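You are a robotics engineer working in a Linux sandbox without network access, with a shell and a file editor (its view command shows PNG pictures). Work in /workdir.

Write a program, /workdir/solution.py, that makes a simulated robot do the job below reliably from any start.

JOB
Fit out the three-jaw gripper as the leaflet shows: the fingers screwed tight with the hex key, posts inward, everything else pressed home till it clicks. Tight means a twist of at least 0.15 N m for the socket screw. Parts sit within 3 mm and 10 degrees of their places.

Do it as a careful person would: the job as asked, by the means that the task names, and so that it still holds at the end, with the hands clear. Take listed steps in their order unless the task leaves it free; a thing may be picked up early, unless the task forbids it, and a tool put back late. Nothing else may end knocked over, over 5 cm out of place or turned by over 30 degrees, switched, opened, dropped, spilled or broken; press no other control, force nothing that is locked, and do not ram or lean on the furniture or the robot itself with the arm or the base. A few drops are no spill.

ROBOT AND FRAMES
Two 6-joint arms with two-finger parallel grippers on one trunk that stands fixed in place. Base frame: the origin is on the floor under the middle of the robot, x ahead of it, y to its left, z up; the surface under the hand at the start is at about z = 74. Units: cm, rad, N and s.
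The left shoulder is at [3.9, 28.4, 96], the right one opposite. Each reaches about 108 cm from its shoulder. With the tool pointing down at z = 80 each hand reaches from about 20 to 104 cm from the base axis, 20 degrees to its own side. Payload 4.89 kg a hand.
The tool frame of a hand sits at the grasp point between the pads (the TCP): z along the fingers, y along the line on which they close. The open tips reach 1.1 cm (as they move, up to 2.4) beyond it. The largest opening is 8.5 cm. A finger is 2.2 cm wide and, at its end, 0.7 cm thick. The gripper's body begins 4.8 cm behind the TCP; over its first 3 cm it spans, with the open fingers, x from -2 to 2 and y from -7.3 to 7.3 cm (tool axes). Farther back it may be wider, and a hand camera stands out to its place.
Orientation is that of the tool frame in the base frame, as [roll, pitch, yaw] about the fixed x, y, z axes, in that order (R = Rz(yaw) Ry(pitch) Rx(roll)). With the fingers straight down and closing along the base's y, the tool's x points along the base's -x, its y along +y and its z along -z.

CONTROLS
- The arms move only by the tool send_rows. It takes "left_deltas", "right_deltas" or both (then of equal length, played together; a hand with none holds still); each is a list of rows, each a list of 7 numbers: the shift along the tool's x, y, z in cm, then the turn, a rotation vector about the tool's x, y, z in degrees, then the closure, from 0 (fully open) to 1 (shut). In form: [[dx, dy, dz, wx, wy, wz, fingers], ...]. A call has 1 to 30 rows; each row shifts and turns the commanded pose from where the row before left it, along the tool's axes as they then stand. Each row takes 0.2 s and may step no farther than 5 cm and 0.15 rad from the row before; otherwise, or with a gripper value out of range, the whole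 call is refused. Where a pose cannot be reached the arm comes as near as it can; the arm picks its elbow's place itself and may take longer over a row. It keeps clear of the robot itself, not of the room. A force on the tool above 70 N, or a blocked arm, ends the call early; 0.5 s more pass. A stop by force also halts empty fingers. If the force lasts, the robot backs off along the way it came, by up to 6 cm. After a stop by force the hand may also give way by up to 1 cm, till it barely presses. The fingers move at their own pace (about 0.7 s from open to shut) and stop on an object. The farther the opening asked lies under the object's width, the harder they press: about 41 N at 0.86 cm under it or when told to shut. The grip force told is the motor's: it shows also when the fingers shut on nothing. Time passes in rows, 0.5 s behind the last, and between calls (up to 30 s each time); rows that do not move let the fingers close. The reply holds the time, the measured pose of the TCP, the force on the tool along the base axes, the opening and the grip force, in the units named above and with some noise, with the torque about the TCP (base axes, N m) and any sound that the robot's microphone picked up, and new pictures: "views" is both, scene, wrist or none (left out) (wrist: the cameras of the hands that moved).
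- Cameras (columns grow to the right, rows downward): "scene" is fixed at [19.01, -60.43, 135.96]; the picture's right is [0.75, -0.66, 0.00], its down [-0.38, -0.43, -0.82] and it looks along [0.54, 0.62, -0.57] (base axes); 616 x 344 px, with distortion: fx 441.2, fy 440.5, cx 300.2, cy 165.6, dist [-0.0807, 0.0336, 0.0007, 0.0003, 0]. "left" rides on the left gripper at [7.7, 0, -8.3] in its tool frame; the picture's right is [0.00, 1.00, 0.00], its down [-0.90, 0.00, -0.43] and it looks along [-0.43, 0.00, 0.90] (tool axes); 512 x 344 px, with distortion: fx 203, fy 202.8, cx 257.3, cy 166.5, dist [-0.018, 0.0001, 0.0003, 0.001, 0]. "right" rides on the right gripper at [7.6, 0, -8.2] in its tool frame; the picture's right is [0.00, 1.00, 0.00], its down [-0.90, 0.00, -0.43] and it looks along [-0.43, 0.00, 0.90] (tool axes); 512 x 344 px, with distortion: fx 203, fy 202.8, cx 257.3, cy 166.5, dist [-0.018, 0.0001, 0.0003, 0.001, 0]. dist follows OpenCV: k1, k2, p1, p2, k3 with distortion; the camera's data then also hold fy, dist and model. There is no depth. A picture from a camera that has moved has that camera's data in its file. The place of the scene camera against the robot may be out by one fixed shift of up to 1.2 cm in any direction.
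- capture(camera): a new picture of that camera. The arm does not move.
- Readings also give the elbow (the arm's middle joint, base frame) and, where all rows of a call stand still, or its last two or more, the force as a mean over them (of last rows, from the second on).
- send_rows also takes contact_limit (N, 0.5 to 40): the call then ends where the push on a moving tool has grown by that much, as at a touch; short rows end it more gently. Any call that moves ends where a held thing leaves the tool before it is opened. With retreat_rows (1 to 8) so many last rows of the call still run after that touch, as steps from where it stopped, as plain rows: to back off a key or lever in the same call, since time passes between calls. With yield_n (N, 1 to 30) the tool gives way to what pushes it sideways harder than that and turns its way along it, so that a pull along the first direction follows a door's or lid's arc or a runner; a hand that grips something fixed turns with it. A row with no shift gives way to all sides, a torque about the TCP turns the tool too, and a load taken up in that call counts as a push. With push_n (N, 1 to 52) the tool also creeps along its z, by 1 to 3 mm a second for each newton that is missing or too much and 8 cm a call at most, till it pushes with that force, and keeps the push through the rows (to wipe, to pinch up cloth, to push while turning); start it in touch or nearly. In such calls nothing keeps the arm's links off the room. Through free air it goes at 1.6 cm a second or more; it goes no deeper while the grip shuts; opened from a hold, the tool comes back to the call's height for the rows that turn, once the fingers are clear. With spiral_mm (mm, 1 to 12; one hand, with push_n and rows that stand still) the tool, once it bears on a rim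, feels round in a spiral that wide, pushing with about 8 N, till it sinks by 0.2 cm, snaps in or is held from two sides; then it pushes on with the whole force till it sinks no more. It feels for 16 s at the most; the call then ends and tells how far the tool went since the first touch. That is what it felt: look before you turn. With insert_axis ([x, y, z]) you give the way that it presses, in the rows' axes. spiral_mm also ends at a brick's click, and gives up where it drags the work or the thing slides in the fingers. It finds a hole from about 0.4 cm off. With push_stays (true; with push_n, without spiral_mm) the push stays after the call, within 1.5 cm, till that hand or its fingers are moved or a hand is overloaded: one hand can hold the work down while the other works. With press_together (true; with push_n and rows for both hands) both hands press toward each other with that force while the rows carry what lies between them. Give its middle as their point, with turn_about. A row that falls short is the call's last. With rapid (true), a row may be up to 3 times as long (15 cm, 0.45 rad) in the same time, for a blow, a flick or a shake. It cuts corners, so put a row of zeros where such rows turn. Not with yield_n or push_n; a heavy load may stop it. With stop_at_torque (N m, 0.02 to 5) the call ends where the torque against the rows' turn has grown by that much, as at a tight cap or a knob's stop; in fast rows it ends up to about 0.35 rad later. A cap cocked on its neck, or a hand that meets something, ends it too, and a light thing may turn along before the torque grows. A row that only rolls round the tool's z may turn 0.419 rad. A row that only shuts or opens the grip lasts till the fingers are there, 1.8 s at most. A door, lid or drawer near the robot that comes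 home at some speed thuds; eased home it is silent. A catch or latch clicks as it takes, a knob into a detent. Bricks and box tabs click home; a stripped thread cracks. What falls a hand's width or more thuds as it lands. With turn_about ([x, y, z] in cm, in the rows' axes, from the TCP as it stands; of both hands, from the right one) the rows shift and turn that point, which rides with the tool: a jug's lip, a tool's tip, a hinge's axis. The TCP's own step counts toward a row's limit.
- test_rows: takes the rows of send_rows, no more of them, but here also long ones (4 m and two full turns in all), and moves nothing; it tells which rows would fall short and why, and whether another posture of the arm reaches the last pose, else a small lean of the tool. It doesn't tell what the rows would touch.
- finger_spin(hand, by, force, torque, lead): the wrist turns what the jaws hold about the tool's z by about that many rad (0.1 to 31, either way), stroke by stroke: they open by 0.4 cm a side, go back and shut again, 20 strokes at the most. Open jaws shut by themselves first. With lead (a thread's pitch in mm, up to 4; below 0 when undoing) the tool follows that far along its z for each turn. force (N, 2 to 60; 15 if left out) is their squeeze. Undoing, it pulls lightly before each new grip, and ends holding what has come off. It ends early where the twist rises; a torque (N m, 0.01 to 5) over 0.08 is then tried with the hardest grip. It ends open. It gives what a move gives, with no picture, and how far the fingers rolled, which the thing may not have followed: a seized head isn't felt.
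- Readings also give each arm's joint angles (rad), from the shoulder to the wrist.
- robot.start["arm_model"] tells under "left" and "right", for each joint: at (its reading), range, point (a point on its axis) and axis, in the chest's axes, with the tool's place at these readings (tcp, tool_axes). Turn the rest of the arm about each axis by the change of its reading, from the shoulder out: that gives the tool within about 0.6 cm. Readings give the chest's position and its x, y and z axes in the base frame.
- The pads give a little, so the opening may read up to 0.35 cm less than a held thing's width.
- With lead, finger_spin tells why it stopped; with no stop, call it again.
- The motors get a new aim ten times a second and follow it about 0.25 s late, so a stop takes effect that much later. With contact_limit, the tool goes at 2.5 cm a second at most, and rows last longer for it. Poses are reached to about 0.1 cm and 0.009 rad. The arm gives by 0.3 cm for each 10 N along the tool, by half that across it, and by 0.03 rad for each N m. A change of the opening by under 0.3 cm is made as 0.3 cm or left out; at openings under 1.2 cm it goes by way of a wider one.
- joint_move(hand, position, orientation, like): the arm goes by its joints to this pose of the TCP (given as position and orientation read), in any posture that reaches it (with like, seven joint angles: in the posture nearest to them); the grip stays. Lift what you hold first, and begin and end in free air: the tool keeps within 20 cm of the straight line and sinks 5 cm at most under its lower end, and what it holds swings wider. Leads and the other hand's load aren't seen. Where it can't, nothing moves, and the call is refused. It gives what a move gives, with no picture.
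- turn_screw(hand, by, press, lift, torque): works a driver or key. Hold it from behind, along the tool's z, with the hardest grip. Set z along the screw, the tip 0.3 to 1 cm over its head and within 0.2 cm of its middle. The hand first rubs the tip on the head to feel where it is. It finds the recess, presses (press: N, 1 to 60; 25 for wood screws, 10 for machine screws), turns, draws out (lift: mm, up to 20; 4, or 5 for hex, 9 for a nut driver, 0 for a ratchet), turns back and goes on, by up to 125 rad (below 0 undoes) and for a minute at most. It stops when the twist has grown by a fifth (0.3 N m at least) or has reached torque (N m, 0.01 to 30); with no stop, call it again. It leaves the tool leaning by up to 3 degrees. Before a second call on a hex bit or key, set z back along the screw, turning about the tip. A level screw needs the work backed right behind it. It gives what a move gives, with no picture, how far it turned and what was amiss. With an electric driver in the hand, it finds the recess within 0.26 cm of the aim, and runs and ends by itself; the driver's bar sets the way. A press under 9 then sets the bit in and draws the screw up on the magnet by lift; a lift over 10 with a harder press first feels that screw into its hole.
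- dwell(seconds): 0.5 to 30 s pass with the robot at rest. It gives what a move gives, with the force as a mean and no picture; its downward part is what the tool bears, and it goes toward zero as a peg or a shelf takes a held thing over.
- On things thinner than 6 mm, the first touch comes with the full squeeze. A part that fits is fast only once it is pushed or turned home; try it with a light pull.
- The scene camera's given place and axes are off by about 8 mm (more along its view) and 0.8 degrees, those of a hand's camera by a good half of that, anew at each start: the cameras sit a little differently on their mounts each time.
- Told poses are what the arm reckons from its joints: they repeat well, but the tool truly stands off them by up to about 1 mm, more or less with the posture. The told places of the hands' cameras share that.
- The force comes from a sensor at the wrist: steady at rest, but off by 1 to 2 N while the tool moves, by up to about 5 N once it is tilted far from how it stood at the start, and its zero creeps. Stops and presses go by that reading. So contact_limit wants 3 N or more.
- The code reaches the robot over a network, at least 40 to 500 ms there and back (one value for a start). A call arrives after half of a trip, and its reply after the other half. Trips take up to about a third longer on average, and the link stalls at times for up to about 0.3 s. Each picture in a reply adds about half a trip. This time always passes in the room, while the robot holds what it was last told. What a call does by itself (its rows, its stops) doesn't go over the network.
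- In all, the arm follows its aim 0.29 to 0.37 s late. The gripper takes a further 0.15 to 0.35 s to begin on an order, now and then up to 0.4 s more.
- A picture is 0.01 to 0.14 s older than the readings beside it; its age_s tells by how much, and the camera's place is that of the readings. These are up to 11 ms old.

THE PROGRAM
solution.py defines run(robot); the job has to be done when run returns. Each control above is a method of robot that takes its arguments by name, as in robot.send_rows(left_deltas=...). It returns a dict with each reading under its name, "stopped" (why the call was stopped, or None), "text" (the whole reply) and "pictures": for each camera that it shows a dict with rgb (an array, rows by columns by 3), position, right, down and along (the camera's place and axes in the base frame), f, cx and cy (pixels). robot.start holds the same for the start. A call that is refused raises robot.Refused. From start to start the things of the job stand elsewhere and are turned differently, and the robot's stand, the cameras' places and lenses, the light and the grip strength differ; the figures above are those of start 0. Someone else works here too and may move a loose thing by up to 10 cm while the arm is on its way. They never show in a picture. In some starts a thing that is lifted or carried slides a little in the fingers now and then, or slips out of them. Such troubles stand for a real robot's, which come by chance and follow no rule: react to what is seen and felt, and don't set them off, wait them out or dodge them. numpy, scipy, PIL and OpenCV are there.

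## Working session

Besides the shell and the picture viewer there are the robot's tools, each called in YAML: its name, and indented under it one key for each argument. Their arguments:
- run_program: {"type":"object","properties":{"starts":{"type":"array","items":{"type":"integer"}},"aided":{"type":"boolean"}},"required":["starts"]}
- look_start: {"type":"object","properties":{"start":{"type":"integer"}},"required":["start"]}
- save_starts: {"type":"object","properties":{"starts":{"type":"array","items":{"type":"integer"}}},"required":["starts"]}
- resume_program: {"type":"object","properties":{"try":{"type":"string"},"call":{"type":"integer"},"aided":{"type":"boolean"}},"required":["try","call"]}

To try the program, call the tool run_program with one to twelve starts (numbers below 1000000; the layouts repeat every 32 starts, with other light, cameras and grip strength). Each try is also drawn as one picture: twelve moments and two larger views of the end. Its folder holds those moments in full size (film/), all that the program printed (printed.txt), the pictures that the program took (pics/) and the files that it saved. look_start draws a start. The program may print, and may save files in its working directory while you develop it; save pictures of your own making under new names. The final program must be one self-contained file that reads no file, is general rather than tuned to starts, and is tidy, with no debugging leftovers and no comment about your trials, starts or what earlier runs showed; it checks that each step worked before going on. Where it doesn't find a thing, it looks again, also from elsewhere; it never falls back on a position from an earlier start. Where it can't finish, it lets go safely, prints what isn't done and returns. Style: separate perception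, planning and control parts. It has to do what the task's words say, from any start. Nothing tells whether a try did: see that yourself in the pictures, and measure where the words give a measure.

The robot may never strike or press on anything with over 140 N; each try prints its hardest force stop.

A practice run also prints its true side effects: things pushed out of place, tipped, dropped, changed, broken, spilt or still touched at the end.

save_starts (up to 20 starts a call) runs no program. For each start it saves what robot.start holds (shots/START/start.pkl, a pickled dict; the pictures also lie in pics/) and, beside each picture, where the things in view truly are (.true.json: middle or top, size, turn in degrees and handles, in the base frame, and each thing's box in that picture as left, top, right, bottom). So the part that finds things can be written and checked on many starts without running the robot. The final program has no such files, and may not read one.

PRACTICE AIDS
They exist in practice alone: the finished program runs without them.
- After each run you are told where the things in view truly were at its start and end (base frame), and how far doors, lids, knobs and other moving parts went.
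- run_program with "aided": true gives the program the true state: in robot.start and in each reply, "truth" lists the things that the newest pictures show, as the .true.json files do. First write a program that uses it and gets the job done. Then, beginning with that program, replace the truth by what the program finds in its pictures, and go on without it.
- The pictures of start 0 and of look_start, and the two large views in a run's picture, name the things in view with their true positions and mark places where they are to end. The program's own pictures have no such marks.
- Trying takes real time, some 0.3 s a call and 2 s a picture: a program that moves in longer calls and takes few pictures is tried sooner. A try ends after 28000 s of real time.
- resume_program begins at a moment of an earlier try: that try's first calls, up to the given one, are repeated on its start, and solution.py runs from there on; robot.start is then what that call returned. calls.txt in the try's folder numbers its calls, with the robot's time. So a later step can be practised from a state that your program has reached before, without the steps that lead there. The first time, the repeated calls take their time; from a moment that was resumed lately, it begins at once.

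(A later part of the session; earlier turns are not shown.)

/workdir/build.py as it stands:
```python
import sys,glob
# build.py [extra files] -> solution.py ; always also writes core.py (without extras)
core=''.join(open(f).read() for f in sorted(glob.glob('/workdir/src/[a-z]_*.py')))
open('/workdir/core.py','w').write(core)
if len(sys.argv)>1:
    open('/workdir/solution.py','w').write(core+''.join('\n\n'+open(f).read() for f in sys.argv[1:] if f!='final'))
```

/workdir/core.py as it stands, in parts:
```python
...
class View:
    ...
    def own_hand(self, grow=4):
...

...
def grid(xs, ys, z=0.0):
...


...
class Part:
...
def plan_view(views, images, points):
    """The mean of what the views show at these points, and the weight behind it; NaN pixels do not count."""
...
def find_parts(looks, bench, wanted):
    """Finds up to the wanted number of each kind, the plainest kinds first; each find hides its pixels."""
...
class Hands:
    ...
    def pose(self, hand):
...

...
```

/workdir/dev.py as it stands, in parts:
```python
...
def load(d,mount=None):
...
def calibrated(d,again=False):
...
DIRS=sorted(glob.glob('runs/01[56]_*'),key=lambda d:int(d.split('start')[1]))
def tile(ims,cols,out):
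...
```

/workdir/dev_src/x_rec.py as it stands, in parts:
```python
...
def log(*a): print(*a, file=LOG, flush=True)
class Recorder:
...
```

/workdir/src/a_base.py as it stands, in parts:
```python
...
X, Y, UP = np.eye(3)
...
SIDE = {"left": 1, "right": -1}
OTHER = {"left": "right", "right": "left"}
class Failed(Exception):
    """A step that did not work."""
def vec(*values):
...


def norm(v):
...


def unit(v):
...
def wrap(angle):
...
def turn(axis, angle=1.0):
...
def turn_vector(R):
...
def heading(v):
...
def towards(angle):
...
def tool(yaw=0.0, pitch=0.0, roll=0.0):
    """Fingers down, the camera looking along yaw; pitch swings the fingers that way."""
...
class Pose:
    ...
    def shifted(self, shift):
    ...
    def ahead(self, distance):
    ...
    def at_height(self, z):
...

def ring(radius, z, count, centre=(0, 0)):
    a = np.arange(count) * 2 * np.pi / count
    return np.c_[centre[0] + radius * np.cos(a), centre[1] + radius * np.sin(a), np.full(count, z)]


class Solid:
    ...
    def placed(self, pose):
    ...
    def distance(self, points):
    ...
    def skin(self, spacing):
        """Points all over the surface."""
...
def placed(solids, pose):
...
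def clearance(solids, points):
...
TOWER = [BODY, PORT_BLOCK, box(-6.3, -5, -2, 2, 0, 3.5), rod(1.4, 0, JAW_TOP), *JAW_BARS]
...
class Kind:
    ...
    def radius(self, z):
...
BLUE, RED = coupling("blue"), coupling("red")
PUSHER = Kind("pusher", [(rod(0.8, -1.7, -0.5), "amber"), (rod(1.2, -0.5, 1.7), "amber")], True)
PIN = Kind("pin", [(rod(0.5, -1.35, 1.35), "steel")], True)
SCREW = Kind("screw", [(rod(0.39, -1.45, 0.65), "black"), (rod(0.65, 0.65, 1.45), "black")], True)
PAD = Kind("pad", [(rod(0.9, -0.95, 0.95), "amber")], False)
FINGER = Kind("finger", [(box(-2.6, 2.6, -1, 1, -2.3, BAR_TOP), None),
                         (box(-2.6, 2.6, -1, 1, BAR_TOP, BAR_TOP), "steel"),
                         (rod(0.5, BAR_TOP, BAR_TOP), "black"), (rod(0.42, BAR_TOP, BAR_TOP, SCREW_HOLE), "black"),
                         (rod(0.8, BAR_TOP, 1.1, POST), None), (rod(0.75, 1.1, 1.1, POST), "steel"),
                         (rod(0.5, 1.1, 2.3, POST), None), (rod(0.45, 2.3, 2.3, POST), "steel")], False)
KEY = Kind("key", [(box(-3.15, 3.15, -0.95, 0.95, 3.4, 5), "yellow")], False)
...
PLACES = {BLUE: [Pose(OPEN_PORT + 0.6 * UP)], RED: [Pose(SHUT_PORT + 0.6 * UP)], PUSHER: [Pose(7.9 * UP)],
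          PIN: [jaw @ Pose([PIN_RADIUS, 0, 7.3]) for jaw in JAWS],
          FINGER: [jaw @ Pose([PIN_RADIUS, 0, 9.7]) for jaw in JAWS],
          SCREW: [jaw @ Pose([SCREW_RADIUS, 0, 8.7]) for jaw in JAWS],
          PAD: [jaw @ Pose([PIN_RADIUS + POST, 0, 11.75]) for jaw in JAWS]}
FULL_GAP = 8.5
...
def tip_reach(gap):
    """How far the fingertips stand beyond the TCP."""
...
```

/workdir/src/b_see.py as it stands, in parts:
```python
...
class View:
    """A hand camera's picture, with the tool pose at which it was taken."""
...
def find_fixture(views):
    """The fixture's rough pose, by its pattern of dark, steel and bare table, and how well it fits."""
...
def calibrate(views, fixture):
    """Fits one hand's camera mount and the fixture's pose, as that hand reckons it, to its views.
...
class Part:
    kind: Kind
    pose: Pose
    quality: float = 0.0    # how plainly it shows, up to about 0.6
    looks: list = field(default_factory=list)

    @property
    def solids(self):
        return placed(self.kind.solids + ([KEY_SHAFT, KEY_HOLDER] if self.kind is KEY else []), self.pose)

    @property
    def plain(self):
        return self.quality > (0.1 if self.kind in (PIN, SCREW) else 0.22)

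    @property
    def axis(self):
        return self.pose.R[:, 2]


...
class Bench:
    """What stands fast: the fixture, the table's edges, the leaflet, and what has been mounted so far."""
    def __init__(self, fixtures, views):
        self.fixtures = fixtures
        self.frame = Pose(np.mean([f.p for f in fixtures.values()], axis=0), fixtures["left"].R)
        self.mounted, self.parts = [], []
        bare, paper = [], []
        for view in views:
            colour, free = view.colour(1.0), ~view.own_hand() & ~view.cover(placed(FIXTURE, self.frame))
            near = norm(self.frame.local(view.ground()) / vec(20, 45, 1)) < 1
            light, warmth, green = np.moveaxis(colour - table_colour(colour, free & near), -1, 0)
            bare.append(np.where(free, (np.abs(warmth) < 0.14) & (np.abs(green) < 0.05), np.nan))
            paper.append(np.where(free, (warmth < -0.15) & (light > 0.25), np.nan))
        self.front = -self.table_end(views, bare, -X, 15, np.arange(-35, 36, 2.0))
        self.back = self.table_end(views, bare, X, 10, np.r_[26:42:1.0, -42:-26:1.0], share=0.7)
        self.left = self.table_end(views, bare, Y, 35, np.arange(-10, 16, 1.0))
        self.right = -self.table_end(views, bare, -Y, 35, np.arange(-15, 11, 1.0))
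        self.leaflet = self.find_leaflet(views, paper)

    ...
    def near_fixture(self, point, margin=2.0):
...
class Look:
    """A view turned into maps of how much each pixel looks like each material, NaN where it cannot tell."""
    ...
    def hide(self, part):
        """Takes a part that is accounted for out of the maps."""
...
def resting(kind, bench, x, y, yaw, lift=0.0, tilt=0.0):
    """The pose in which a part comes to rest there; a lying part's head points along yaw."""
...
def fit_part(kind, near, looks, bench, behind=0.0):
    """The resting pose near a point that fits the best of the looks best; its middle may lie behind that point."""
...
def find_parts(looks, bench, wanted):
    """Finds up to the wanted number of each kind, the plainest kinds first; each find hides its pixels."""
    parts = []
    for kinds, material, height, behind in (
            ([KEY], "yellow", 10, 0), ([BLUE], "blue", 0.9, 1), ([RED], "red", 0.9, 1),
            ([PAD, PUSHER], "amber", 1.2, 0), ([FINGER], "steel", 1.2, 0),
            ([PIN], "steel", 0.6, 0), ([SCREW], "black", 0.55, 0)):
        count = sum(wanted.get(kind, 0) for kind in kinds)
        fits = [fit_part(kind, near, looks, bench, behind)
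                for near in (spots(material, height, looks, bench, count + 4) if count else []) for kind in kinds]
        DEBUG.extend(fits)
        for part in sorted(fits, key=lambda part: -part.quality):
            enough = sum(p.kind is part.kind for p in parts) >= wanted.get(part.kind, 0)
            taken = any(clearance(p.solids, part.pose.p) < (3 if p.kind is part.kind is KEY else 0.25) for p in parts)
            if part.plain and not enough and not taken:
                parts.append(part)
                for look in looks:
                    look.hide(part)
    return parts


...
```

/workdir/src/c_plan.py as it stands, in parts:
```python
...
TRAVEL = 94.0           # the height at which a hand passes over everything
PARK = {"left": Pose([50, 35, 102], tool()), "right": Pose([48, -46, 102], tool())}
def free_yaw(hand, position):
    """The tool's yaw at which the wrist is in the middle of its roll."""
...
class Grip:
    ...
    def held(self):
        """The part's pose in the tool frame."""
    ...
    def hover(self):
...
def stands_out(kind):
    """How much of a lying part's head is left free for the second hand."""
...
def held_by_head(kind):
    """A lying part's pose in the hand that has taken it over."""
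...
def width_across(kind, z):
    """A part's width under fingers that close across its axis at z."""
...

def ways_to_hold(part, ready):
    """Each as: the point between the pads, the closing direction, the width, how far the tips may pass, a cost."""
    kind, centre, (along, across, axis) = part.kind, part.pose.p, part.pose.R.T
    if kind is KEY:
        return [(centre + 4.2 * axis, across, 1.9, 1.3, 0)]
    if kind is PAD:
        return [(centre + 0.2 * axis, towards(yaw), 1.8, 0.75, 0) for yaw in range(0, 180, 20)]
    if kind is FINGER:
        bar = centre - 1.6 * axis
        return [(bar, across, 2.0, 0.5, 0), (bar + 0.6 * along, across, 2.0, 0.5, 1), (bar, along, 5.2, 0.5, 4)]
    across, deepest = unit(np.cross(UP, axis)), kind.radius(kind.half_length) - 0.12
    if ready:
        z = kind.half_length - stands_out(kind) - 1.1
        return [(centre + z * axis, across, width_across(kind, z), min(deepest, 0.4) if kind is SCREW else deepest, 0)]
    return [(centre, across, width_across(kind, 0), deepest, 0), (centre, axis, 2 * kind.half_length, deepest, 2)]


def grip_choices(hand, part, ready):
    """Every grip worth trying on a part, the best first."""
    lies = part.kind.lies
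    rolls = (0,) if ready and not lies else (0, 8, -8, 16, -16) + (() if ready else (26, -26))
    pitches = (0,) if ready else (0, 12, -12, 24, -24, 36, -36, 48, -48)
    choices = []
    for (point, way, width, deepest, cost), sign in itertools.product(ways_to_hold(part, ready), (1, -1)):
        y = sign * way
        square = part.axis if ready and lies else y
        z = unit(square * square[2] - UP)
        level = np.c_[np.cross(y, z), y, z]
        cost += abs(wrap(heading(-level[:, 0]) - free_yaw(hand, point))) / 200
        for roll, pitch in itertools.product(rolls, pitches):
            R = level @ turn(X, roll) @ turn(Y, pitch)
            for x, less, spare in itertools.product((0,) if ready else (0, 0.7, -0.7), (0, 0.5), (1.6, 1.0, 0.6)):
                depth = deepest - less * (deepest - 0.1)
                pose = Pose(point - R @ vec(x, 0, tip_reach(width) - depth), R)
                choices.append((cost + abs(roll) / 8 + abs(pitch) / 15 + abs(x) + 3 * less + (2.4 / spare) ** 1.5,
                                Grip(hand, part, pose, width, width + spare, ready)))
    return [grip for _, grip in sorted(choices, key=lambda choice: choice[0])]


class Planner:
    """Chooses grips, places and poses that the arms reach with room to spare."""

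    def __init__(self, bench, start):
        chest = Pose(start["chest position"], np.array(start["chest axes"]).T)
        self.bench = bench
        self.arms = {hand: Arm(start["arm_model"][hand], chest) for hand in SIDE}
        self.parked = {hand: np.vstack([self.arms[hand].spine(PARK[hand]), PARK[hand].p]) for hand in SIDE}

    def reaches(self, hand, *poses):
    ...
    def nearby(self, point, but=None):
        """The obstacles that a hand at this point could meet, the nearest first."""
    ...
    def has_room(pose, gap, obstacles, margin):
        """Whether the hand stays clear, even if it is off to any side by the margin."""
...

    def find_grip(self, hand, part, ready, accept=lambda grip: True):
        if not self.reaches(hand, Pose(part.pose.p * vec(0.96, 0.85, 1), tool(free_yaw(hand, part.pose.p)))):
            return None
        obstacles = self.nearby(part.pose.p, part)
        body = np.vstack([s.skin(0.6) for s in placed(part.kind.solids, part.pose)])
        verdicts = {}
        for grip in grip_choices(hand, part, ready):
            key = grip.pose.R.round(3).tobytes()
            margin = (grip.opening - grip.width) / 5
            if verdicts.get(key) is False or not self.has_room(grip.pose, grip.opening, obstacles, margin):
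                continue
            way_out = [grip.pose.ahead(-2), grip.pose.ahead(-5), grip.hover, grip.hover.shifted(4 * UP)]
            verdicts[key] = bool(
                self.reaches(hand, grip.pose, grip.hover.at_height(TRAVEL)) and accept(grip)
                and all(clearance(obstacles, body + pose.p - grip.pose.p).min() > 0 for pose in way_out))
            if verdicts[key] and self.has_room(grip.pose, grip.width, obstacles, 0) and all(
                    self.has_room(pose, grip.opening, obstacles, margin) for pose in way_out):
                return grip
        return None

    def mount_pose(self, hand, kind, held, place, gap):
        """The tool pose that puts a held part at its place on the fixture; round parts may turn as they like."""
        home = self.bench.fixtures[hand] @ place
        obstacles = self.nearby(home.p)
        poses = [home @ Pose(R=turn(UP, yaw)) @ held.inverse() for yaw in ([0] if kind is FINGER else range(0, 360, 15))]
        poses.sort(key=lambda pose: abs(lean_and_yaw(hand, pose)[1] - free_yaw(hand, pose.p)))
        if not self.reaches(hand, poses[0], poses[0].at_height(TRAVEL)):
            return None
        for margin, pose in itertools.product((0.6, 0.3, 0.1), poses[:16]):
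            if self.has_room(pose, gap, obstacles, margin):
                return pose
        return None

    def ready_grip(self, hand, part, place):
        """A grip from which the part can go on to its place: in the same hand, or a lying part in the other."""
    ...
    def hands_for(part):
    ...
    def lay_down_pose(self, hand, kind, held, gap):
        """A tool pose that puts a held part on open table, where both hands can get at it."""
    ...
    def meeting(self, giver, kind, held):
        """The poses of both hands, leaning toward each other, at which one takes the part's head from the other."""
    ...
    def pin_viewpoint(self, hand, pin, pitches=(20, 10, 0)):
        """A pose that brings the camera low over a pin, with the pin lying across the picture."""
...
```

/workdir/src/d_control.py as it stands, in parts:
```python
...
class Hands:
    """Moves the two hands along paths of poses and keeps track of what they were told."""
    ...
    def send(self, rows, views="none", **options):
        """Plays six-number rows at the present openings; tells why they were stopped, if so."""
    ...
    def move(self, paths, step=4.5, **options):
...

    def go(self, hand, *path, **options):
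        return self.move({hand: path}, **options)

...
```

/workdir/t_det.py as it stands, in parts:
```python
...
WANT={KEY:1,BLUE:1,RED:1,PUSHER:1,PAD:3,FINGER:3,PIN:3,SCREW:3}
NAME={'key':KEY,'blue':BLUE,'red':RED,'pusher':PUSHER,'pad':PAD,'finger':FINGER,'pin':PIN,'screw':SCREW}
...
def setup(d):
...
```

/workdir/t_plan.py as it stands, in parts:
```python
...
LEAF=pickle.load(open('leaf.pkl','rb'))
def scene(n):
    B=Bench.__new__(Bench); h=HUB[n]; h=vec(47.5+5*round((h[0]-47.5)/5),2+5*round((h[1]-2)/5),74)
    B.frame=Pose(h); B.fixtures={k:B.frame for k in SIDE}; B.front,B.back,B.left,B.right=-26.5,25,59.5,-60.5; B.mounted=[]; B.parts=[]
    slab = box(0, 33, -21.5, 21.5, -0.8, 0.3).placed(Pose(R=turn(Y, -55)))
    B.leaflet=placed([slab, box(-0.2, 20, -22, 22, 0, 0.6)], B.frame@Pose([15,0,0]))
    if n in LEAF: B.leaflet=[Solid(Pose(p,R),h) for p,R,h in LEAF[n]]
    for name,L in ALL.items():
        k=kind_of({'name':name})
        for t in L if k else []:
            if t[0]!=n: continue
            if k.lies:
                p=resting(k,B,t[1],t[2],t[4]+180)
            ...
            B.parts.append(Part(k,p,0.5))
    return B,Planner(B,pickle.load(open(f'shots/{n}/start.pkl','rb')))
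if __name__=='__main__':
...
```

View /workdir/v/a.png

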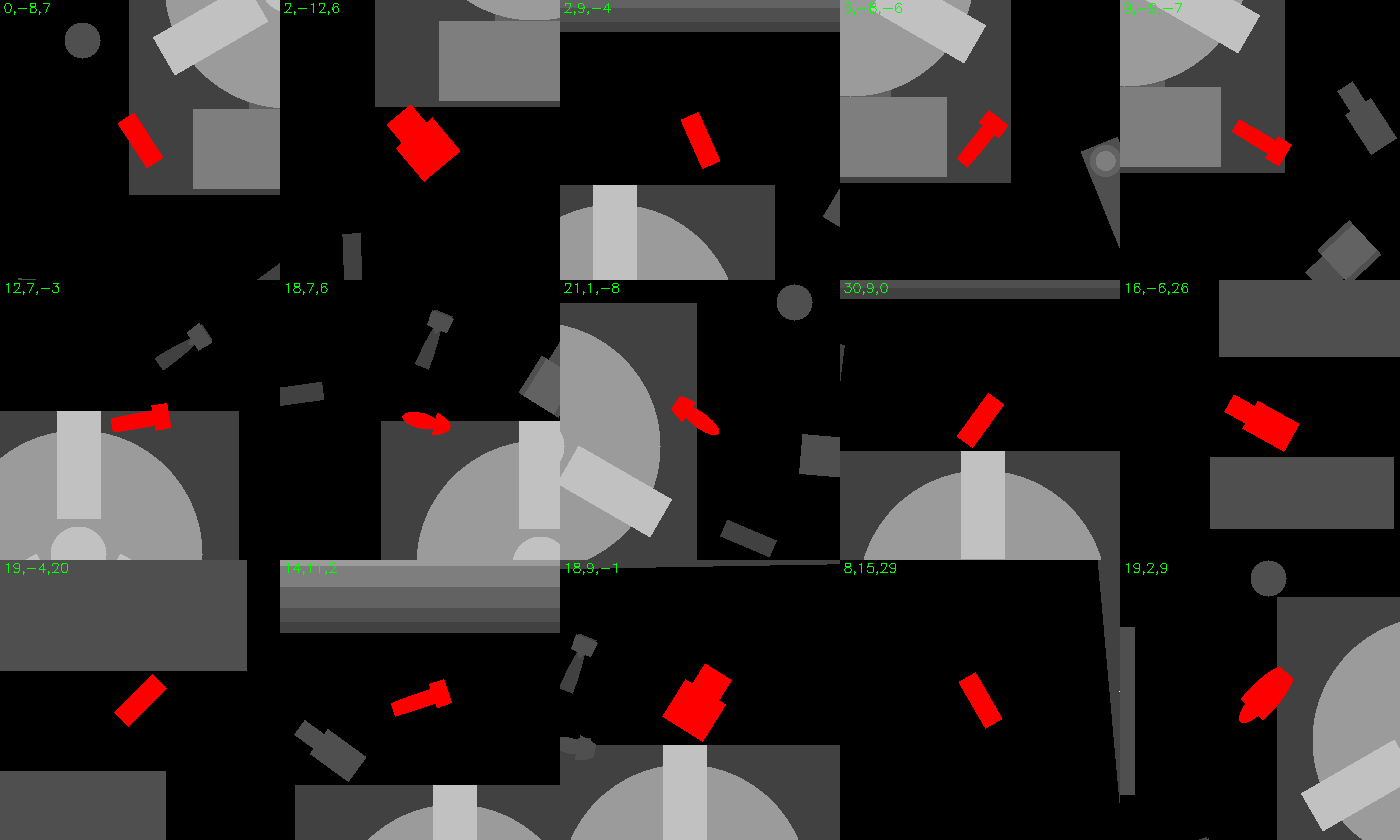

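```bash
cd /workdir && python3 - <<'E'
s=open('src/c_plan.py').read()
a=s.index('def ways_to_hold'); b=s.index('class Planner')
s=s[:a]+'''def ways_to_hold(part, ready):
    """Each as: the point between the pads, the closing direction, the width, how far the tips may pass, a cost."""
    kind, centre, (along, across, axis) = part.kind, part.pose.p, part.pose.R.T
    if kind is KEY:
        return [(centre + 4.2 * axis, across, 1.9, 1.3, 0)]
    if kind is PAD:
        return [(centre + 0.2 * axis, towards(yaw), 1.8, 0.75, 0) for yaw in range(0, 180, 20)]
    if kind is FINGER:
        bar = centre - 1.6 * axis
        return [(bar + x * along, across, 2.0, 0.5, abs(x)) for x in (0, 0.8)] + [(bar, along, 5.2, 0.5, 4)]
    across = unit(np.cross(UP, axis))
    deepest = float(kind.radius(kind.half_length)) - 0.12
    if ready:
        z = kind.half_length - stands_out(kind) - 1.1
        return [(centre + z * axis, across, width_across(kind, z), min(deepest, 0.4) if kind is SCREW else deepest, 0)]
    return [(centre + z * axis, turn(UP, skew) @ across, width_across(kind, z), deepest, 2 * abs(z) + abs(skew) / 12)
            for z in (0, 0.8, -0.8) for skew in (0, 20, -20, 40, -40)] + [
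        (centre, turn(UP, skew) @ axis, 2 * kind.half_length, deepest, 2 + abs(skew) / 8) for skew in (0, 12, -12)]


def stances(hand, part, ready):
    """Every way worth trying for the fingers to stand round a part, the cheapest first.

    Each as: a cost, the pose of the point midway between the fingertips, the width, how far the tips may pass."""
    lies = part.kind.lies
    rolls = (0,) if ready and not lies else (0, 8, -8, 16, -16) + (() if ready else (26, -26))
    pitches, sides = ((0,), (0,)) if ready else ((0, 12, -12, 24, -24, 36, -36, 48, -48), (0, 0.7, -0.7))
    leans = [(abs(roll) / 8 + abs(pitch) / 15, turn(X, roll) @ turn(Y, pitch)) for roll in rolls for pitch in pitches]
    found = []
    for (point, way, width, deepest, cost), sign in itertools.product(ways_to_hold(part, ready), (1, -1)):
        y = sign * way
        square = part.axis if ready and lies else y
        z = unit(square * square[2] - UP)
        level = np.c_[np.cross(y, z), y, z]
        cost += abs(wrap(heading(-level[:, 0]) - free_yaw(hand, point))) / 200
        for (dearer, lean), x in itertools.product(leans, sides):
            found.append((cost + dearer + abs(x), Pose(point, level @ lean) @ Pose(-x * X), width, deepest))
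    return sorted(found, key=lambda stance: stance[0])


'''+s[b:]
a=s.index('    def find_grip'); b=s.index('    def mount_pose')
s=s[:a]+'''    def find_grip(self, hand, part, ready, accept=lambda grip: True):
        """The best grip on a part: upright, deep and wide open, as far as its surroundings allow."""
        if not 22 < norm(part.pose.p[:2] - self.arms[hand].points[0, :2]) < 95:
            return None
        obstacles = self.nearby(part.pose.p, part)
        body = np.vstack([s.skin(0.5) for s in placed(part.kind.solids, part.pose)])
        best, least = None, np.inf
        for cost, tips, width, deepest in stances(hand, part, ready):
            if cost >= least:
                break
            local = tips.local(body)
            between = local[np.abs(local[:, 0]) < 1.15, 1]
            tips, span = tips @ Pose(Y * (between.max() + between.min()) / 2), np.ptp(between)
            grips = [(3 * less + (1.6 / spare) ** 2 - 1, spare / 5,
                      Grip(hand, part, tips.ahead(deepest - less * (deepest - 0.12) - tip_reach(width)),
                           width, min(span + spare, FULL_GAP), ready))
                     for less in (0, 0.3, 0.6, 1) for spare in (1.6, 1.0, 0.6)]
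            _, margin, easiest = grips[-1]
            if not (self.has_room(easiest.pose, easiest.opening, obstacles, margin) and accept(easiest)
                    and self.reaches(hand, easiest.pose, easiest.hover.at_height(TRAVEL))):
                continue
            for dearer, margin, grip in sorted(grips, key=lambda choice: choice[0]):
                way_out = [grip.pose.ahead(-2), grip.pose.ahead(-5), grip.hover, grip.hover.shifted(4 * UP)]
                if (cost + dearer < least and self.has_room(grip.pose, width, obstacles, 0)
                        and all(self.has_room(pose, grip.opening, obstacles, margin) for pose in [grip.pose, *way_out])
                        and all(clearance(obstacles, body + pose.p - grip.pose.p).min() > 0 for pose in way_out)):
                    best, least = grip, cost + dearer
        return best

'''+s[b:]
open('src/c_plan.py','w').write(s)
s=open('t_plan.py').read()
s=s.replace("    return B,Planner","    if n in DET: B.parts=[Part(NAME[k.split()[0]],Pose(p,R),q) for k,p,R,q in DET[n][1]]; B.frame=Pose(*DET[n][0]); B.fixtures={k:B.frame for k in SIDE}\n    return B,Planner")
s=s.replace("def scene","DET=pickle.load(open('det.pkl','rb'))\ndef scene")
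open('t_plan.py','w').write(s)
E
python3 build.py; cat > t_mkdet.py <<'E'
from t_det import *
o={}; ims=[]
for d in DIRS:
    V,B,L=setup(d); n=int(d.split('start')[1])
    o[n]=((B.frame.p,B.frame.R),[(p.kind.name,p.pose.p,p.pose.R,p.quality) for p in find_parts(L,B,WANT)])
    if n in (8,29):
        S=[v for v in V if v.tag=='survey']; pts=B.frame@grid(np.arange(35,0,-0.12),np.arange(40,-40,-0.12)).reshape(292,667,3)
        im=np.dstack([plan_view(S,[np.where(v.own_hand(),np.nan,v.rgb[...,c]) for v in S],pts)[0] for c in range(3)]).astype('u1')
        im[np.abs(B.leaflet[1].distance(pts+UP*0.7)-0.2)<0.08]=(255,0,0); ims.append(im)
tile(ims,2,'v/a.png')
pickle.dump(o,open('det.pkl','wb'))
E
python3 t_mkdet.py; (python3 t_plan.py $(seq 0 15) > o1.txt 2>&1 &  python3 t_plan.py $(seq 16 31) > o2.txt 2>&1; wait); cat o1.txt o2.txt | tr '|' '\n' | grep -c early;  cat o1.txt o2.txt | tr '|' '\n' | grep -c reloc; cat o1.txt o2.txt | tr '|' '\n' | grep -c noview; cat o1.txt o2.txt | awk -F'|' '{split($1,a," "); for(i=1;i<=NF;i++) if ($i ~ /NO |missing|Error|lean[34]|[0-9][0-9]s/) print a[1], $i}'
```

```text
17
24
16
3 3 [57.5  2. ] 1s fin@[ -6 -12] reloc r lean36 w2.0+1.6
16  fin@[ -5 -17] reloc r lean36 w2.0+1.6
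21  fin@[-20 -20] NO GRIP
29  red@[-6 28] reloc l lean4 w3.6+1.6 
```

View /workdir/v/a.png

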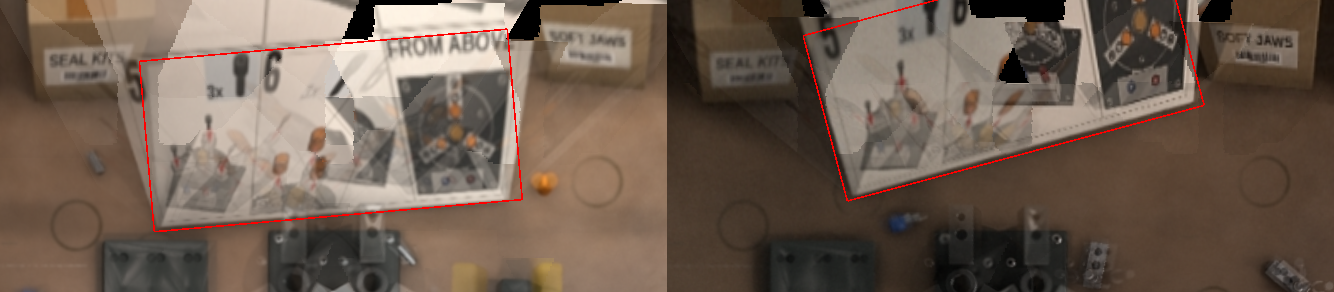

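```bash
cd /workdir && python3 - <<'E'
s=open('src/b_see.py').read()
s=s.replace("np.r_[26:42:1.0, -42:-26:1.0], share=0.7)","np.r_[32:46:1.0, -46:-32:1.0], share=0.6)")
open('src/b_see.py','w').write(s)
E
python3 build.py; python3 - <<'E'
from t_plan import *
for d in DIRS:
    V,F,M,OK=calibrated(d); B=Bench(F,[v for v in V if v.tag=='survey']); print(B.back,end=' ')
for n,x,y in ((21,-20,-20),(16,-5,-17),(3,-6,-12)):
    B,P=scene(n); p=min(B.parts,key=lambda p:norm(B.frame.local(p.pose.p)[:2]-vec(x,y)))
    print(n,p.pose.p.round(1),heading(p.pose.R[:,0]),[(q.kind.name,(q.pose.p-p.pose.p).round(1),round(heading(q.pose.R[:,0]))) for q in B.parts if 0<norm(q.pose.p-p.pose.p)<12])
E
```

```text
25.0 24.5 26.0 25.0 21.5 24.0 25.0 23.0 24.0 25.5 24.5 23.5 24.0 26.5 25.0 21 [ 32.2 -18.   76.3] -74.50000000000003 [('pad', array([ 3.5,  5.6, -1.3]), 2), ('pusher', array([ 9.7,  5.4, -1.1]), 163), ('finger', array([-0.,  0.,  0.]), -76)]
16 [ 47.3 -14.8  76.3] -87.50000000000001 [('pad', array([-5.9,  2.1, -1.3]), 8), ('finger', array([ 6.9, -2.5,  0. ]), -39), ('screw', array([ 6.5,  3.6, -1.7]), -173)]
3 [ 51.8 -10.2  76.3] -29.000000000000004 [('pusher', array([-0.6, -8.9, -1.1]), -49)]
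```

```bash
cd /workdir && python3 - <<'E'
s=open('src/b_see.py').read()
s=s.replace('''            taken = any(clearance(p.solids, part.pose.p) < (3 if p.kind is part.kind is KEY else 0.25) for p in parts)
''','''            cores = np.array([solid.pose.p for solid in part.solids])
            taken = any(clearance(p.solids, cores).min() < 0.2 for p in parts)
''')
s=s.replace('''    looks: list = field(default_factory=list)

    @property
    def solids''','''    looks: list = field(default_factory=list)
    head_known: bool = False

    @property
    def solids''')
open('src/b_see.py','w').write(s)

s=open('src/d_control.py').read()
a=s.index('    def go(self')
s=s[:a]+'''    def go(self, paths, **options):
        """Moves through free air and makes sure that the hands arrive."""
        for _ in range(3):
            stopped = self.move(paths, **options)
            if stopped:
                raise Failed(f"a move was stopped ({stopped})")
            if all(is_near(self.pose(hand), path[-1], 0.25, 1.5) for hand, path in paths.items()):
                return
            paths = {hand: [path[-1]] * 3 for hand, path in paths.items()}
        raise Failed("an arm does not get where it should")

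    def way_to(self, hand, goal, height=TRAVEL):
        """A path to a pose: straight if it is close by, else up, over and down."""
        now = self.aim[hand]
        if is_near(now.at_height(0), goal.at_height(0), 1.5, 12):
            return [goal]
        return [now.at_height(max(now.p[2], height)), goal.at_height(max(goal.p[2], height)), goal]

    def travel(self, hand, goal, height=TRAVEL):
        self.go({hand: self.way_to(hand, goal, height)})

    def touch(self, hand, goal, limit=4, step=0.2):
        """Moves toward a pose until something is felt; tells how far short it ended."""
        self.move({hand: [goal]}, step, contact_limit=limit)
        return norm(self.pose(hand).p - goal.p) if self.reply["stopped"] else 0.0

    def push(self, hand, force, **options):
        """Pushes along the tool for a moment."""
        self.move({hand: [self.aim[hand]] * 4}, push_n=force, **options)

    def back_off(self, hand, distance):
        """Draws back along the tool from a contact; the commanded pose may lie deeper than the tool does."""
        self.move({hand: [self.aim[hand].ahead(-distance)]}, 1.5)

    def set_gap(self, hand, gap):
        self.opening[hand] = gap
        self.send({hand: [np.zeros(6)]})
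        return self.gap(hand)

    def holds(self, hand):
        return self.opening[hand] == 0 and self.gap(hand) > 0.35

    def views(self):
        return [View(picture, hand, self.pose(hand), self.mount[hand], self.gap(hand))
                for hand, picture in self.reply["pictures"].items() if hand in SIDE]

    def look(self, paths):
        """Moves, lets the hands come to rest, and gives what their cameras see."""
        stopped = self.move({hand: [*path, path[-1], path[-1]] for hand, path in paths.items()}, views="wrist")
        if stopped:
            raise Failed(f"a move was stopped ({stopped})")
        return [view for view in self.views() if view.hand in paths]
'''
open('src/d_control.py','w').write(s)

s=open('src/a_base.py').read()
s=s.replace('''def ring(radius''','''def is_near(a, b, distance, angle):
    return norm(a.p - b.p) < distance and norm(turn_vector(a.R.T @ b.R)) < angle


def ring(radius''')
open('src/a_base.py','w').write(s)
E
cat > src/e_job.py <<'E'


# ======================================================================
# The job
# ======================================================================

class Job:
    """The leaflet's steps, each made of looking, planning, moving and checking."""

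    def __init__(self, robot):
        self.robot, self.hands = robot, Hands(robot)
        self.bench = self.planner = None
        self.held = {}      # hand: the kind of part in it, and that part's pose in the tool frame

    # ---- Looking

    def survey(self, hub, round_=0):
        """Both hands look over their halves of the table, from other places in each round."""
        stations = [((-14, 34, 0, -10), (5, 34, 0, 0), (5, 14, 0, 0), (-14, 14, 0, -10)),
                    ((-6, 30, 70, 0), (10, 32, 40, 0), (8, 20, 60, 0), (-12, 20, 60, 0))][round_ % 2]
        views = []
        for hand in SIDE:
            self.hands.opening[hand] = FULL_GAP
        for x, y, yaw, pitch in stations:
            views += self.hands.look({hand: self.hands.way_to(hand, Pose(
                [max(hub[0] + x, 36), np.clip(hub[1] + side * y, -42, 40), 95], tool(side * yaw, pitch)))
                for hand, side in SIDE.items()})
        return views

    def circle(self, hand, hub, height):
        """One hand looks at the fixture from four sides."""
        self.make_way(hand)
        views = []
        for yaw in (90, 0, -90, -179):
            pose = Pose([*hub[:2], height], tool(yaw * SIDE[hand]))
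            views += self.hands.look({hand: [pose] if views else self.hands.way_to(hand, pose)})
        return views

    def get_bearings(self):
        """Finds the fixture, fits both cameras to it, and finds the parts."""
        fixture, _ = find_fixture(self.hands.views())
        overview = self.survey(fixture.p)
        fixtures, views = {}, list(overview)
        for hand in SIDE:
            close = self.circle(hand, fixture.p, 86.5)
            fixtures[hand], share = calibrate(close + [v for v in overview[4:] if v.hand == hand], fixture)
            if share < 0.6:
                raise Failed("the gripper's body was not made out")
            views += close
        self.bench = Bench(fixtures, overview)
        self.planner = Planner(self.bench, self.robot.start)
        self.take_stock(views)

    def take_stock(self, views):
        bench = self.bench
        wanted = {kind: len(places) - sum(p.kind is kind for p in bench.mounted) for kind, places in PLACES.items()}
        bench.parts = find_parts([Look(view, bench) for view in views], bench, {KEY: 1, **wanted})

    def search(self, round_):
        """Looks for all the loose parts anew."""
        hub = self.bench.frame.p
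        views = self.survey(hub, round_) + self.circle("left", hub, 90.5)
        self.take_stock(views)

    def sight(self, part, hand, pose):
        """Looks at a part from a pose and corrects its place; tells whether it was where it was thought to be."""
        bench, kind = self.bench, part.kind
        self.make_way(hand)
        look = Look(self.hands.look({hand: self.hands.way_to(hand, pose)})[0], bench)
        for other in bench.parts:
            if other is not part:
                look.hide(other)
        earlier = part.looks if kind.lies and bench.near_fixture(part.pose.p, 1.5) else []
        found = fit_part(kind, part.pose.p, [look, *earlier], bench)
        if not found.plain:
            found = next(iter(find_parts([look], bench, {kind: 1})), None)
        if found is None:
            bench.parts.remove(part)
            raise Failed(f"the {kind.name} is not where it was seen")
        for flip in (turn(X, 180),) if kind is PIN else (turn(UP, 180),) if kind is KEY else ():
            if np.trace(found.pose.R.T @ part.pose.R) < np.trace((found.pose.R @ flip).T @ part.pose.R):
                found.pose.R = found.pose.R @ flip
        same = is_near(found.pose, part.pose, 0.6, 360 if kind is PAD else 20)
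        part.pose, part.quality, part.looks = found.pose, found.quality, found.looks
        part.head_known &= same
        return same

    def find_head(self, pin):
        """Tells a pin's ends apart from close by, if the camera can get there."""
        for _ in range(2):
            choices = ((hand, self.planner.pin_viewpoint(hand, pin)) for hand in self.planner.hands_for(pin))
            hand, pose = next((choice for choice in choices if choice[1] is not None), (None, None))
            if pose is None:
                return
            self.hands.opening[hand] = FULL_GAP
            if self.sight(pin, hand, pose.shifted(9 * UP)):
                self.look_at_pin(pin, hand, pose)
                return

    # ---- Handling

    def make_way(self, hand):
        other = OTHER[hand]
        if not is_near(self.hands.aim[other], PARK[other], 1, 5):
            self.hands.travel(other, PARK[other])

    def grasp(self, part, plan):
        """Takes a part with the grip that a plan gives, after a close look; None if the plan gives none."""
        for _ in range(3):
            grip = plan(part)
            if grip is None:
                return None
            self.hands.opening[grip.hand] = grip.opening
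            needs_head = part.head_known
            if self.sight(part, grip.hand, grip.hover):
                break
            if needs_head:
                return None
        grip = plan(part)
        if grip is not None:
            self.close_on(grip)
        return grip

    def close_on(self, grip):
        hands, hand, kind = self.hands, grip.hand, grip.part.kind
        self.make_way(hand)
        hands.opening[hand] = grip.opening
        hands.go({hand: hands.way_to(hand, grip.hover) + [grip.pose.ahead(-5)]})
        short = hands.touch(hand, grip.pose, 5, 0.4)
        if short > 0.3:
            hands.go({hand: [grip.hover]})
            raise Failed(f"something is in the way of the {kind.name}")
        if short:
            hands.back_off(hand, 0.1)
        gap = hands.set_gap(hand, 0)
        if not (abs(gap - grip.width) < 0.45 if grip.ready else gap > 0.4):
            hands.set_gap(hand, grip.opening)
            hands.go({hand: [grip.hover]})
            raise Failed(f"the fingers did not close on the {kind.name}")
        self.bench.parts.remove(grip.part)
        self.held[hand] = kind, grip.held
        hands.go({hand: [grip.pose.ahead(-1.5), grip.hover]}, step=2.5)
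        self.check_hold(hand)

    def check_hold(self, hand):
        if not self.hands.holds(hand):
            raise Failed(f"the {self.held.pop(hand)[0].name} slipped from the fingers")

    def lay_down(self, hand):
        """Puts what a hand holds on open table."""
        hands, (kind, held) = self.hands, self.held[hand]
        gap = min(hands.gap(hand) + 1.2, FULL_GAP)
        pose = self.planner.lay_down_pose(hand, kind, held, gap)
        self.make_way(hand)
        hands.travel(hand, pose.shifted(2 * UP))
        hands.touch(hand, pose.shifted(-0.6 * UP), 4, 0.25)
        self.check_hold(hand)
        lying = hands.pose(hand) @ held
        hands.move({hand: [hands.aim[hand].shifted(0.05 * UP)]})
        hands.set_gap(hand, gap)
        del self.held[hand]
        hands.go({hand: [hands.aim[hand].shifted(8 * UP)]})
        yaw = heading(lying.R[:, 2 if kind.lies else 0])
        self.bench.parts.append(Part(kind, resting(kind, self.bench, *lying.p[:2], yaw), 1.0))

    def relocate(self, part):
        grip = self.grasp(part, self.planner.any_grip)
        if grip is None:
            raise Failed(f"there is no room to grip the {part.kind.name}")
        self.lay_down(grip.hand)

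    def hand_over(self, giver):
        """The other hand takes a lying part by its head, so that it points along the fingers."""
        hands, taker, (kind, held) = self.hands, OTHER[giver], self.held[giver]
        giving, taking = self.planner.meeting(giver, kind, held)
        width = 2 * kind.radius(kind.half_length)
        hands.opening[taker] = width + 1.8
        hands.go({giver: hands.way_to(giver, giving.ahead(-4)) + [giving]})
        self.check_hold(giver)
        hands.go({taker: [taking.ahead(-10), taking.ahead(-2.5)]})
        blocked = hands.touch(taker, taking, 5, 0.4) > 0.3
        if blocked or abs(hands.set_gap(taker, 0) - width) > 0.35:
            hands.set_gap(taker, width + 1.8)
            hands.go({taker: [taking.ahead(-10)]})
            raise Failed(f"the {kind.name} could not be handed over")
        hands.set_gap(giver, hands.gap(giver) + 1.6)
        del self.held[giver]
        self.held[taker] = kind, held_by_head(kind)
        hands.go({giver: [giving.ahead(-4).shifted(taking.R[:, 2]), giving.ahead(-12), PARK[giver]]})
        self.check_hold(taker)
        return taker

    def fetch(self, kind, place):
        """Gets a part of this kind into a hand, ready to be mounted; tells which hand."""
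        def plan(part):
            grips = (self.planner.ready_grip(hand, part, place) for hand in self.planner.hands_for(part))
            return next(filter(None, grips), None)

        def in_the_open(part):
            return kind is not SCREW or not self.bench.near_fixture(part.pose.p, 1)

        for _ in range(4):
            parts = sorted((p for p in self.bench.parts if p.kind is kind), key=lambda p: -p.quality)
            if not parts:
                raise Failed(f"no {kind.name} is to be seen")
            part = next((p for p in parts if in_the_open(p) and plan(p)), parts[0])
            if kind is PIN and not part.head_known:
                self.find_head(part)
            if in_the_open(part) and (part.head_known or kind is not PIN) and plan(part):
                grip = self.grasp(part, plan)
                if grip is not None:
                    return self.hand_over(grip.hand) if kind.lies else grip.hand
            else:
                self.relocate(part)
        raise Failed(f"no good grip on a {kind.name} was found")

    # ---- Mounting

    def insert(self, hand, place):
        """Sets the held part into its place, feeling for it if need be, and lets go."""
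        hands, (kind, held) = self.hands, self.held[hand]
        gap = hands.gap(hand) + 1.2
        home = self.planner.mount_pose(hand, kind, held, place, gap)
        if home is None:
            raise Failed(f"there is no room to mount the {kind.name}")
        entry = 1.45 if kind is PIN else 1.25

        def height():
            return hands.pose(hand).p[2] - home.p[2]

        hands.travel(hand, home.shifted((entry + 0.7) * UP))
        self.check_hold(hand)
        hands.touch(hand, home.shifted(-0.3 * UP))
        if height() > 0.45:
            hands.push(hand, 8 if kind in (FINGER, SCREW) else 14, spiral_mm=4)
        if height() > entry - 0.3:
            hands.back_off(hand, 4)
            raise Failed(f"the {kind.name} did not go in")
        hands.set_gap(hand, gap)
        del self.held[hand]
        hands.back_off(hand, 4)

    def press_home(self, hand, kind, place):
        """Presses on a part's top with the shut fingers; tells how far it then stands proud."""
        hands = self.hands
        top = (self.bench.fixtures[hand] @ place).p + (kind.half_length + tip_reach(0)) * UP
        pose = Pose(top, hands.aim[hand].R)
        hands.go({hand: [pose.shifted(1.8 * UP)]})
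        hands.set_gap(hand, 0)
        hands.touch(hand, pose.shifted(-0.4 * UP))
        hands.push(hand, 20)
        hands.push(hand, 34)
        proud = hands.pose(hand).p[2] - top[2]
        hands.back_off(hand, 4)
        return proud

    def mount(self, kind, place):
        hand = self.fetch(kind, place)
        clicks = self.hands.clicks
        self.insert(hand, place)
        if kind not in (FINGER, SCREW):
            proud = self.press_home(hand, kind, place)
            print(kind.name, "proud", round(proud, 2), "clicks", self.hands.clicks - clicks)
        self.bench.mounted.append(Part(kind, self.bench.frame @ place))

    def clear_round_fixture(self):
        """Moves the parts away that would be out of reach once the earlier ones are mounted."""
        bench = self.bench
        for part in [p for p in bench.parts if clearance(TOWER, bench.frame.local(p.pose.p)) < 5]:
            if not self.planner.stays_in_reach(part):
                self.attempt(self.relocate, part, tries=1)

    def recover(self):
        """Draws the hands back and lays down what they hold."""
        hands = self.hands
        for hand in SIDE:
            if not is_near(hands.aim[hand], PARK[hand], 1, 5):
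                hands.back_off(hand, 3)
        for hand in list(self.held):
            if hands.holds(hand):
                self.lay_down(hand)
        self.held.clear()

    def attempt(self, step, *arguments, tries=4):
        """Does a step; after a failure it tidies up, looks everything over and tries again."""
        for round_ in range(tries):
            try:
                step(*arguments)
                return True
            except Failed as failure:
                print(f"Trouble: {failure}")
                self.recover()
                self.search(round_)
        return False
E
cat >> src/c_plan.py <<'E'

    def stays_in_reach(self, part):
        """Whether a part could still be taken when all that comes before it is mounted."""
        bench, kinds = self.bench, list(PLACES)
        mounted, parts = bench.mounted, bench.parts
        bench.mounted = [Part(kind, bench.frame @ place) for kind in kinds[:kinds.index(part.kind) + 1]
                         for place in PLACES[kind]]
        bench.parts = []
        grips = [self.find_grip(hand, part, True) for hand in SIDE]
        bench.mounted, bench.parts = mounted, parts
        return any(grips)
E
cat > dev_src/x_job.py <<'E'
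NAME = {'key': KEY, 'blue': BLUE, 'red': RED, 'pusher': PUSHER, 'pad': PAD, 'finger': FINGER, 'pin': PIN, 'screw': SCREW}
def kind_of(t):
    w = t['name'].split(); return NAME.get(w[-1]) or (NAME.get(w[0]) if w[-1] == 'coupling' else None)
_print = print
def print(*a): log('PRINT', *a)
class Dev(Job):
    def true(s, kind, p):
        c = [t for t in s.robot.truth or [] if kind_of(t) is kind]
        return min(c, key=lambda t: norm(vec(*t['centre']) - p)) if c else None
    def tell(s, tag, kind, p):
        t = s.true(kind, p)
        log('TRUE', tag, kind.name, np.round(s.bench.frame.local(p), 1), *(('err', np.round(p - t['centre'], 2), 'yaw', t['yaw'], 'tilt', t['tilt']) if t else ('unseen',)))
    def sight(s, part, hand, pose):
        s.robot.tag = 'sight ' + part.kind.name
        same = super().sight(part, hand, pose); s.tell(f'sight same={same} q={part.quality:.2f} head={heading(part.axis):.0f}', part.kind, part.pose.p); return same
    def look_at_pin(s, pin, hand, pose):
        H = s.hands
        for pitch in (20, 0):
            Q = s.planner.pin_viewpoint(hand, pin, (pitch,))
            if Q is None: continue
            s.robot.tag = f'pin{pitch}'
            H.travel(hand, Q.shifted(3 * UP)); H.touch(hand, Q, 5, 0.5); H.look({hand: [H.aim[hand]]})
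            pickle.dump(('pinpose', s.robot.n, (pin.pose.p, pin.pose.R)), PINS); PINS.flush()
            t = s.true(PIN, pin.pose.p); H.go({hand: [Q.shifted(9 * UP)]})
        t = s.true(PIN, pin.pose.p); c = -towards(t['yaw']) @ pin.axis; log('PIN head agreement', round(c, 2), t)
        if c < 0: pin.pose.R = pin.pose.R @ turn(X, 180)
        pin.head_known = True
    def peek(s, hand, tag):
        s.robot.tag = tag; s.hands.send({hand: [np.zeros(6)]}, views='wrist')
    def hand_over(s, giver):
        h = super().hand_over(giver); kind, held = s.held[h]; s.peek(h, 'in hand ' + kind.name); P = s.hands.pose(h); t = s.true(kind, P.p)
        log('HELD', kind.name, t and (np.round(P.local(vec(*t['centre'])) - held.p, 2), t['tilt'])); return h
    def mount(s, kind, place):
        log('=====', kind.name); super().mount(kind, place)
        h = min(SIDE, key=lambda h: norm(s.hands.aim[h].p - s.bench.frame.p)); s.peek(h, 'mounted ' + kind.name); s.tell('mounted', kind, (s.bench.frame @ place).p)
    def get_bearings(s):
        s.robot.tag = 'bearings'; super().get_bearings()
        log('FRAME', {h: f.p.round(2) for h, f in s.bench.fixtures.items()}, [(p.kind.name[:3], round(float(p.quality), 2)) for p in s.bench.parts])
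        pickle.dump({h: (f.p, f.R, s.hands.mount[h].p, s.hands.mount[h].R, 1) for h, f in s.bench.fixtures.items()}, open('cal.pkl', 'wb'))
PINS = open('pins.pkl', 'wb')
def run(robot):
    robot = Recorder(robot); job = Dev(robot); t0 = time.time()
    try:
        job.get_bearings(); job.clear_round_fixture()
        for kind, places in PLACES.items():
            for place in places:
                if not job.attempt(job.mount, kind, place, tries=2): log('GAVE UP', kind.name); return
        job.make_way('left'); job.make_way('right')
    except Exception:
        log(traceback.format_exc())
    finally: log('real', time.time() - t0, 'cpu', time.process_time())
E
python3 build.py dev_src/x_rec.py dev_src/x_job.py && python3 -c "import core"
```

```text
(no output)
```

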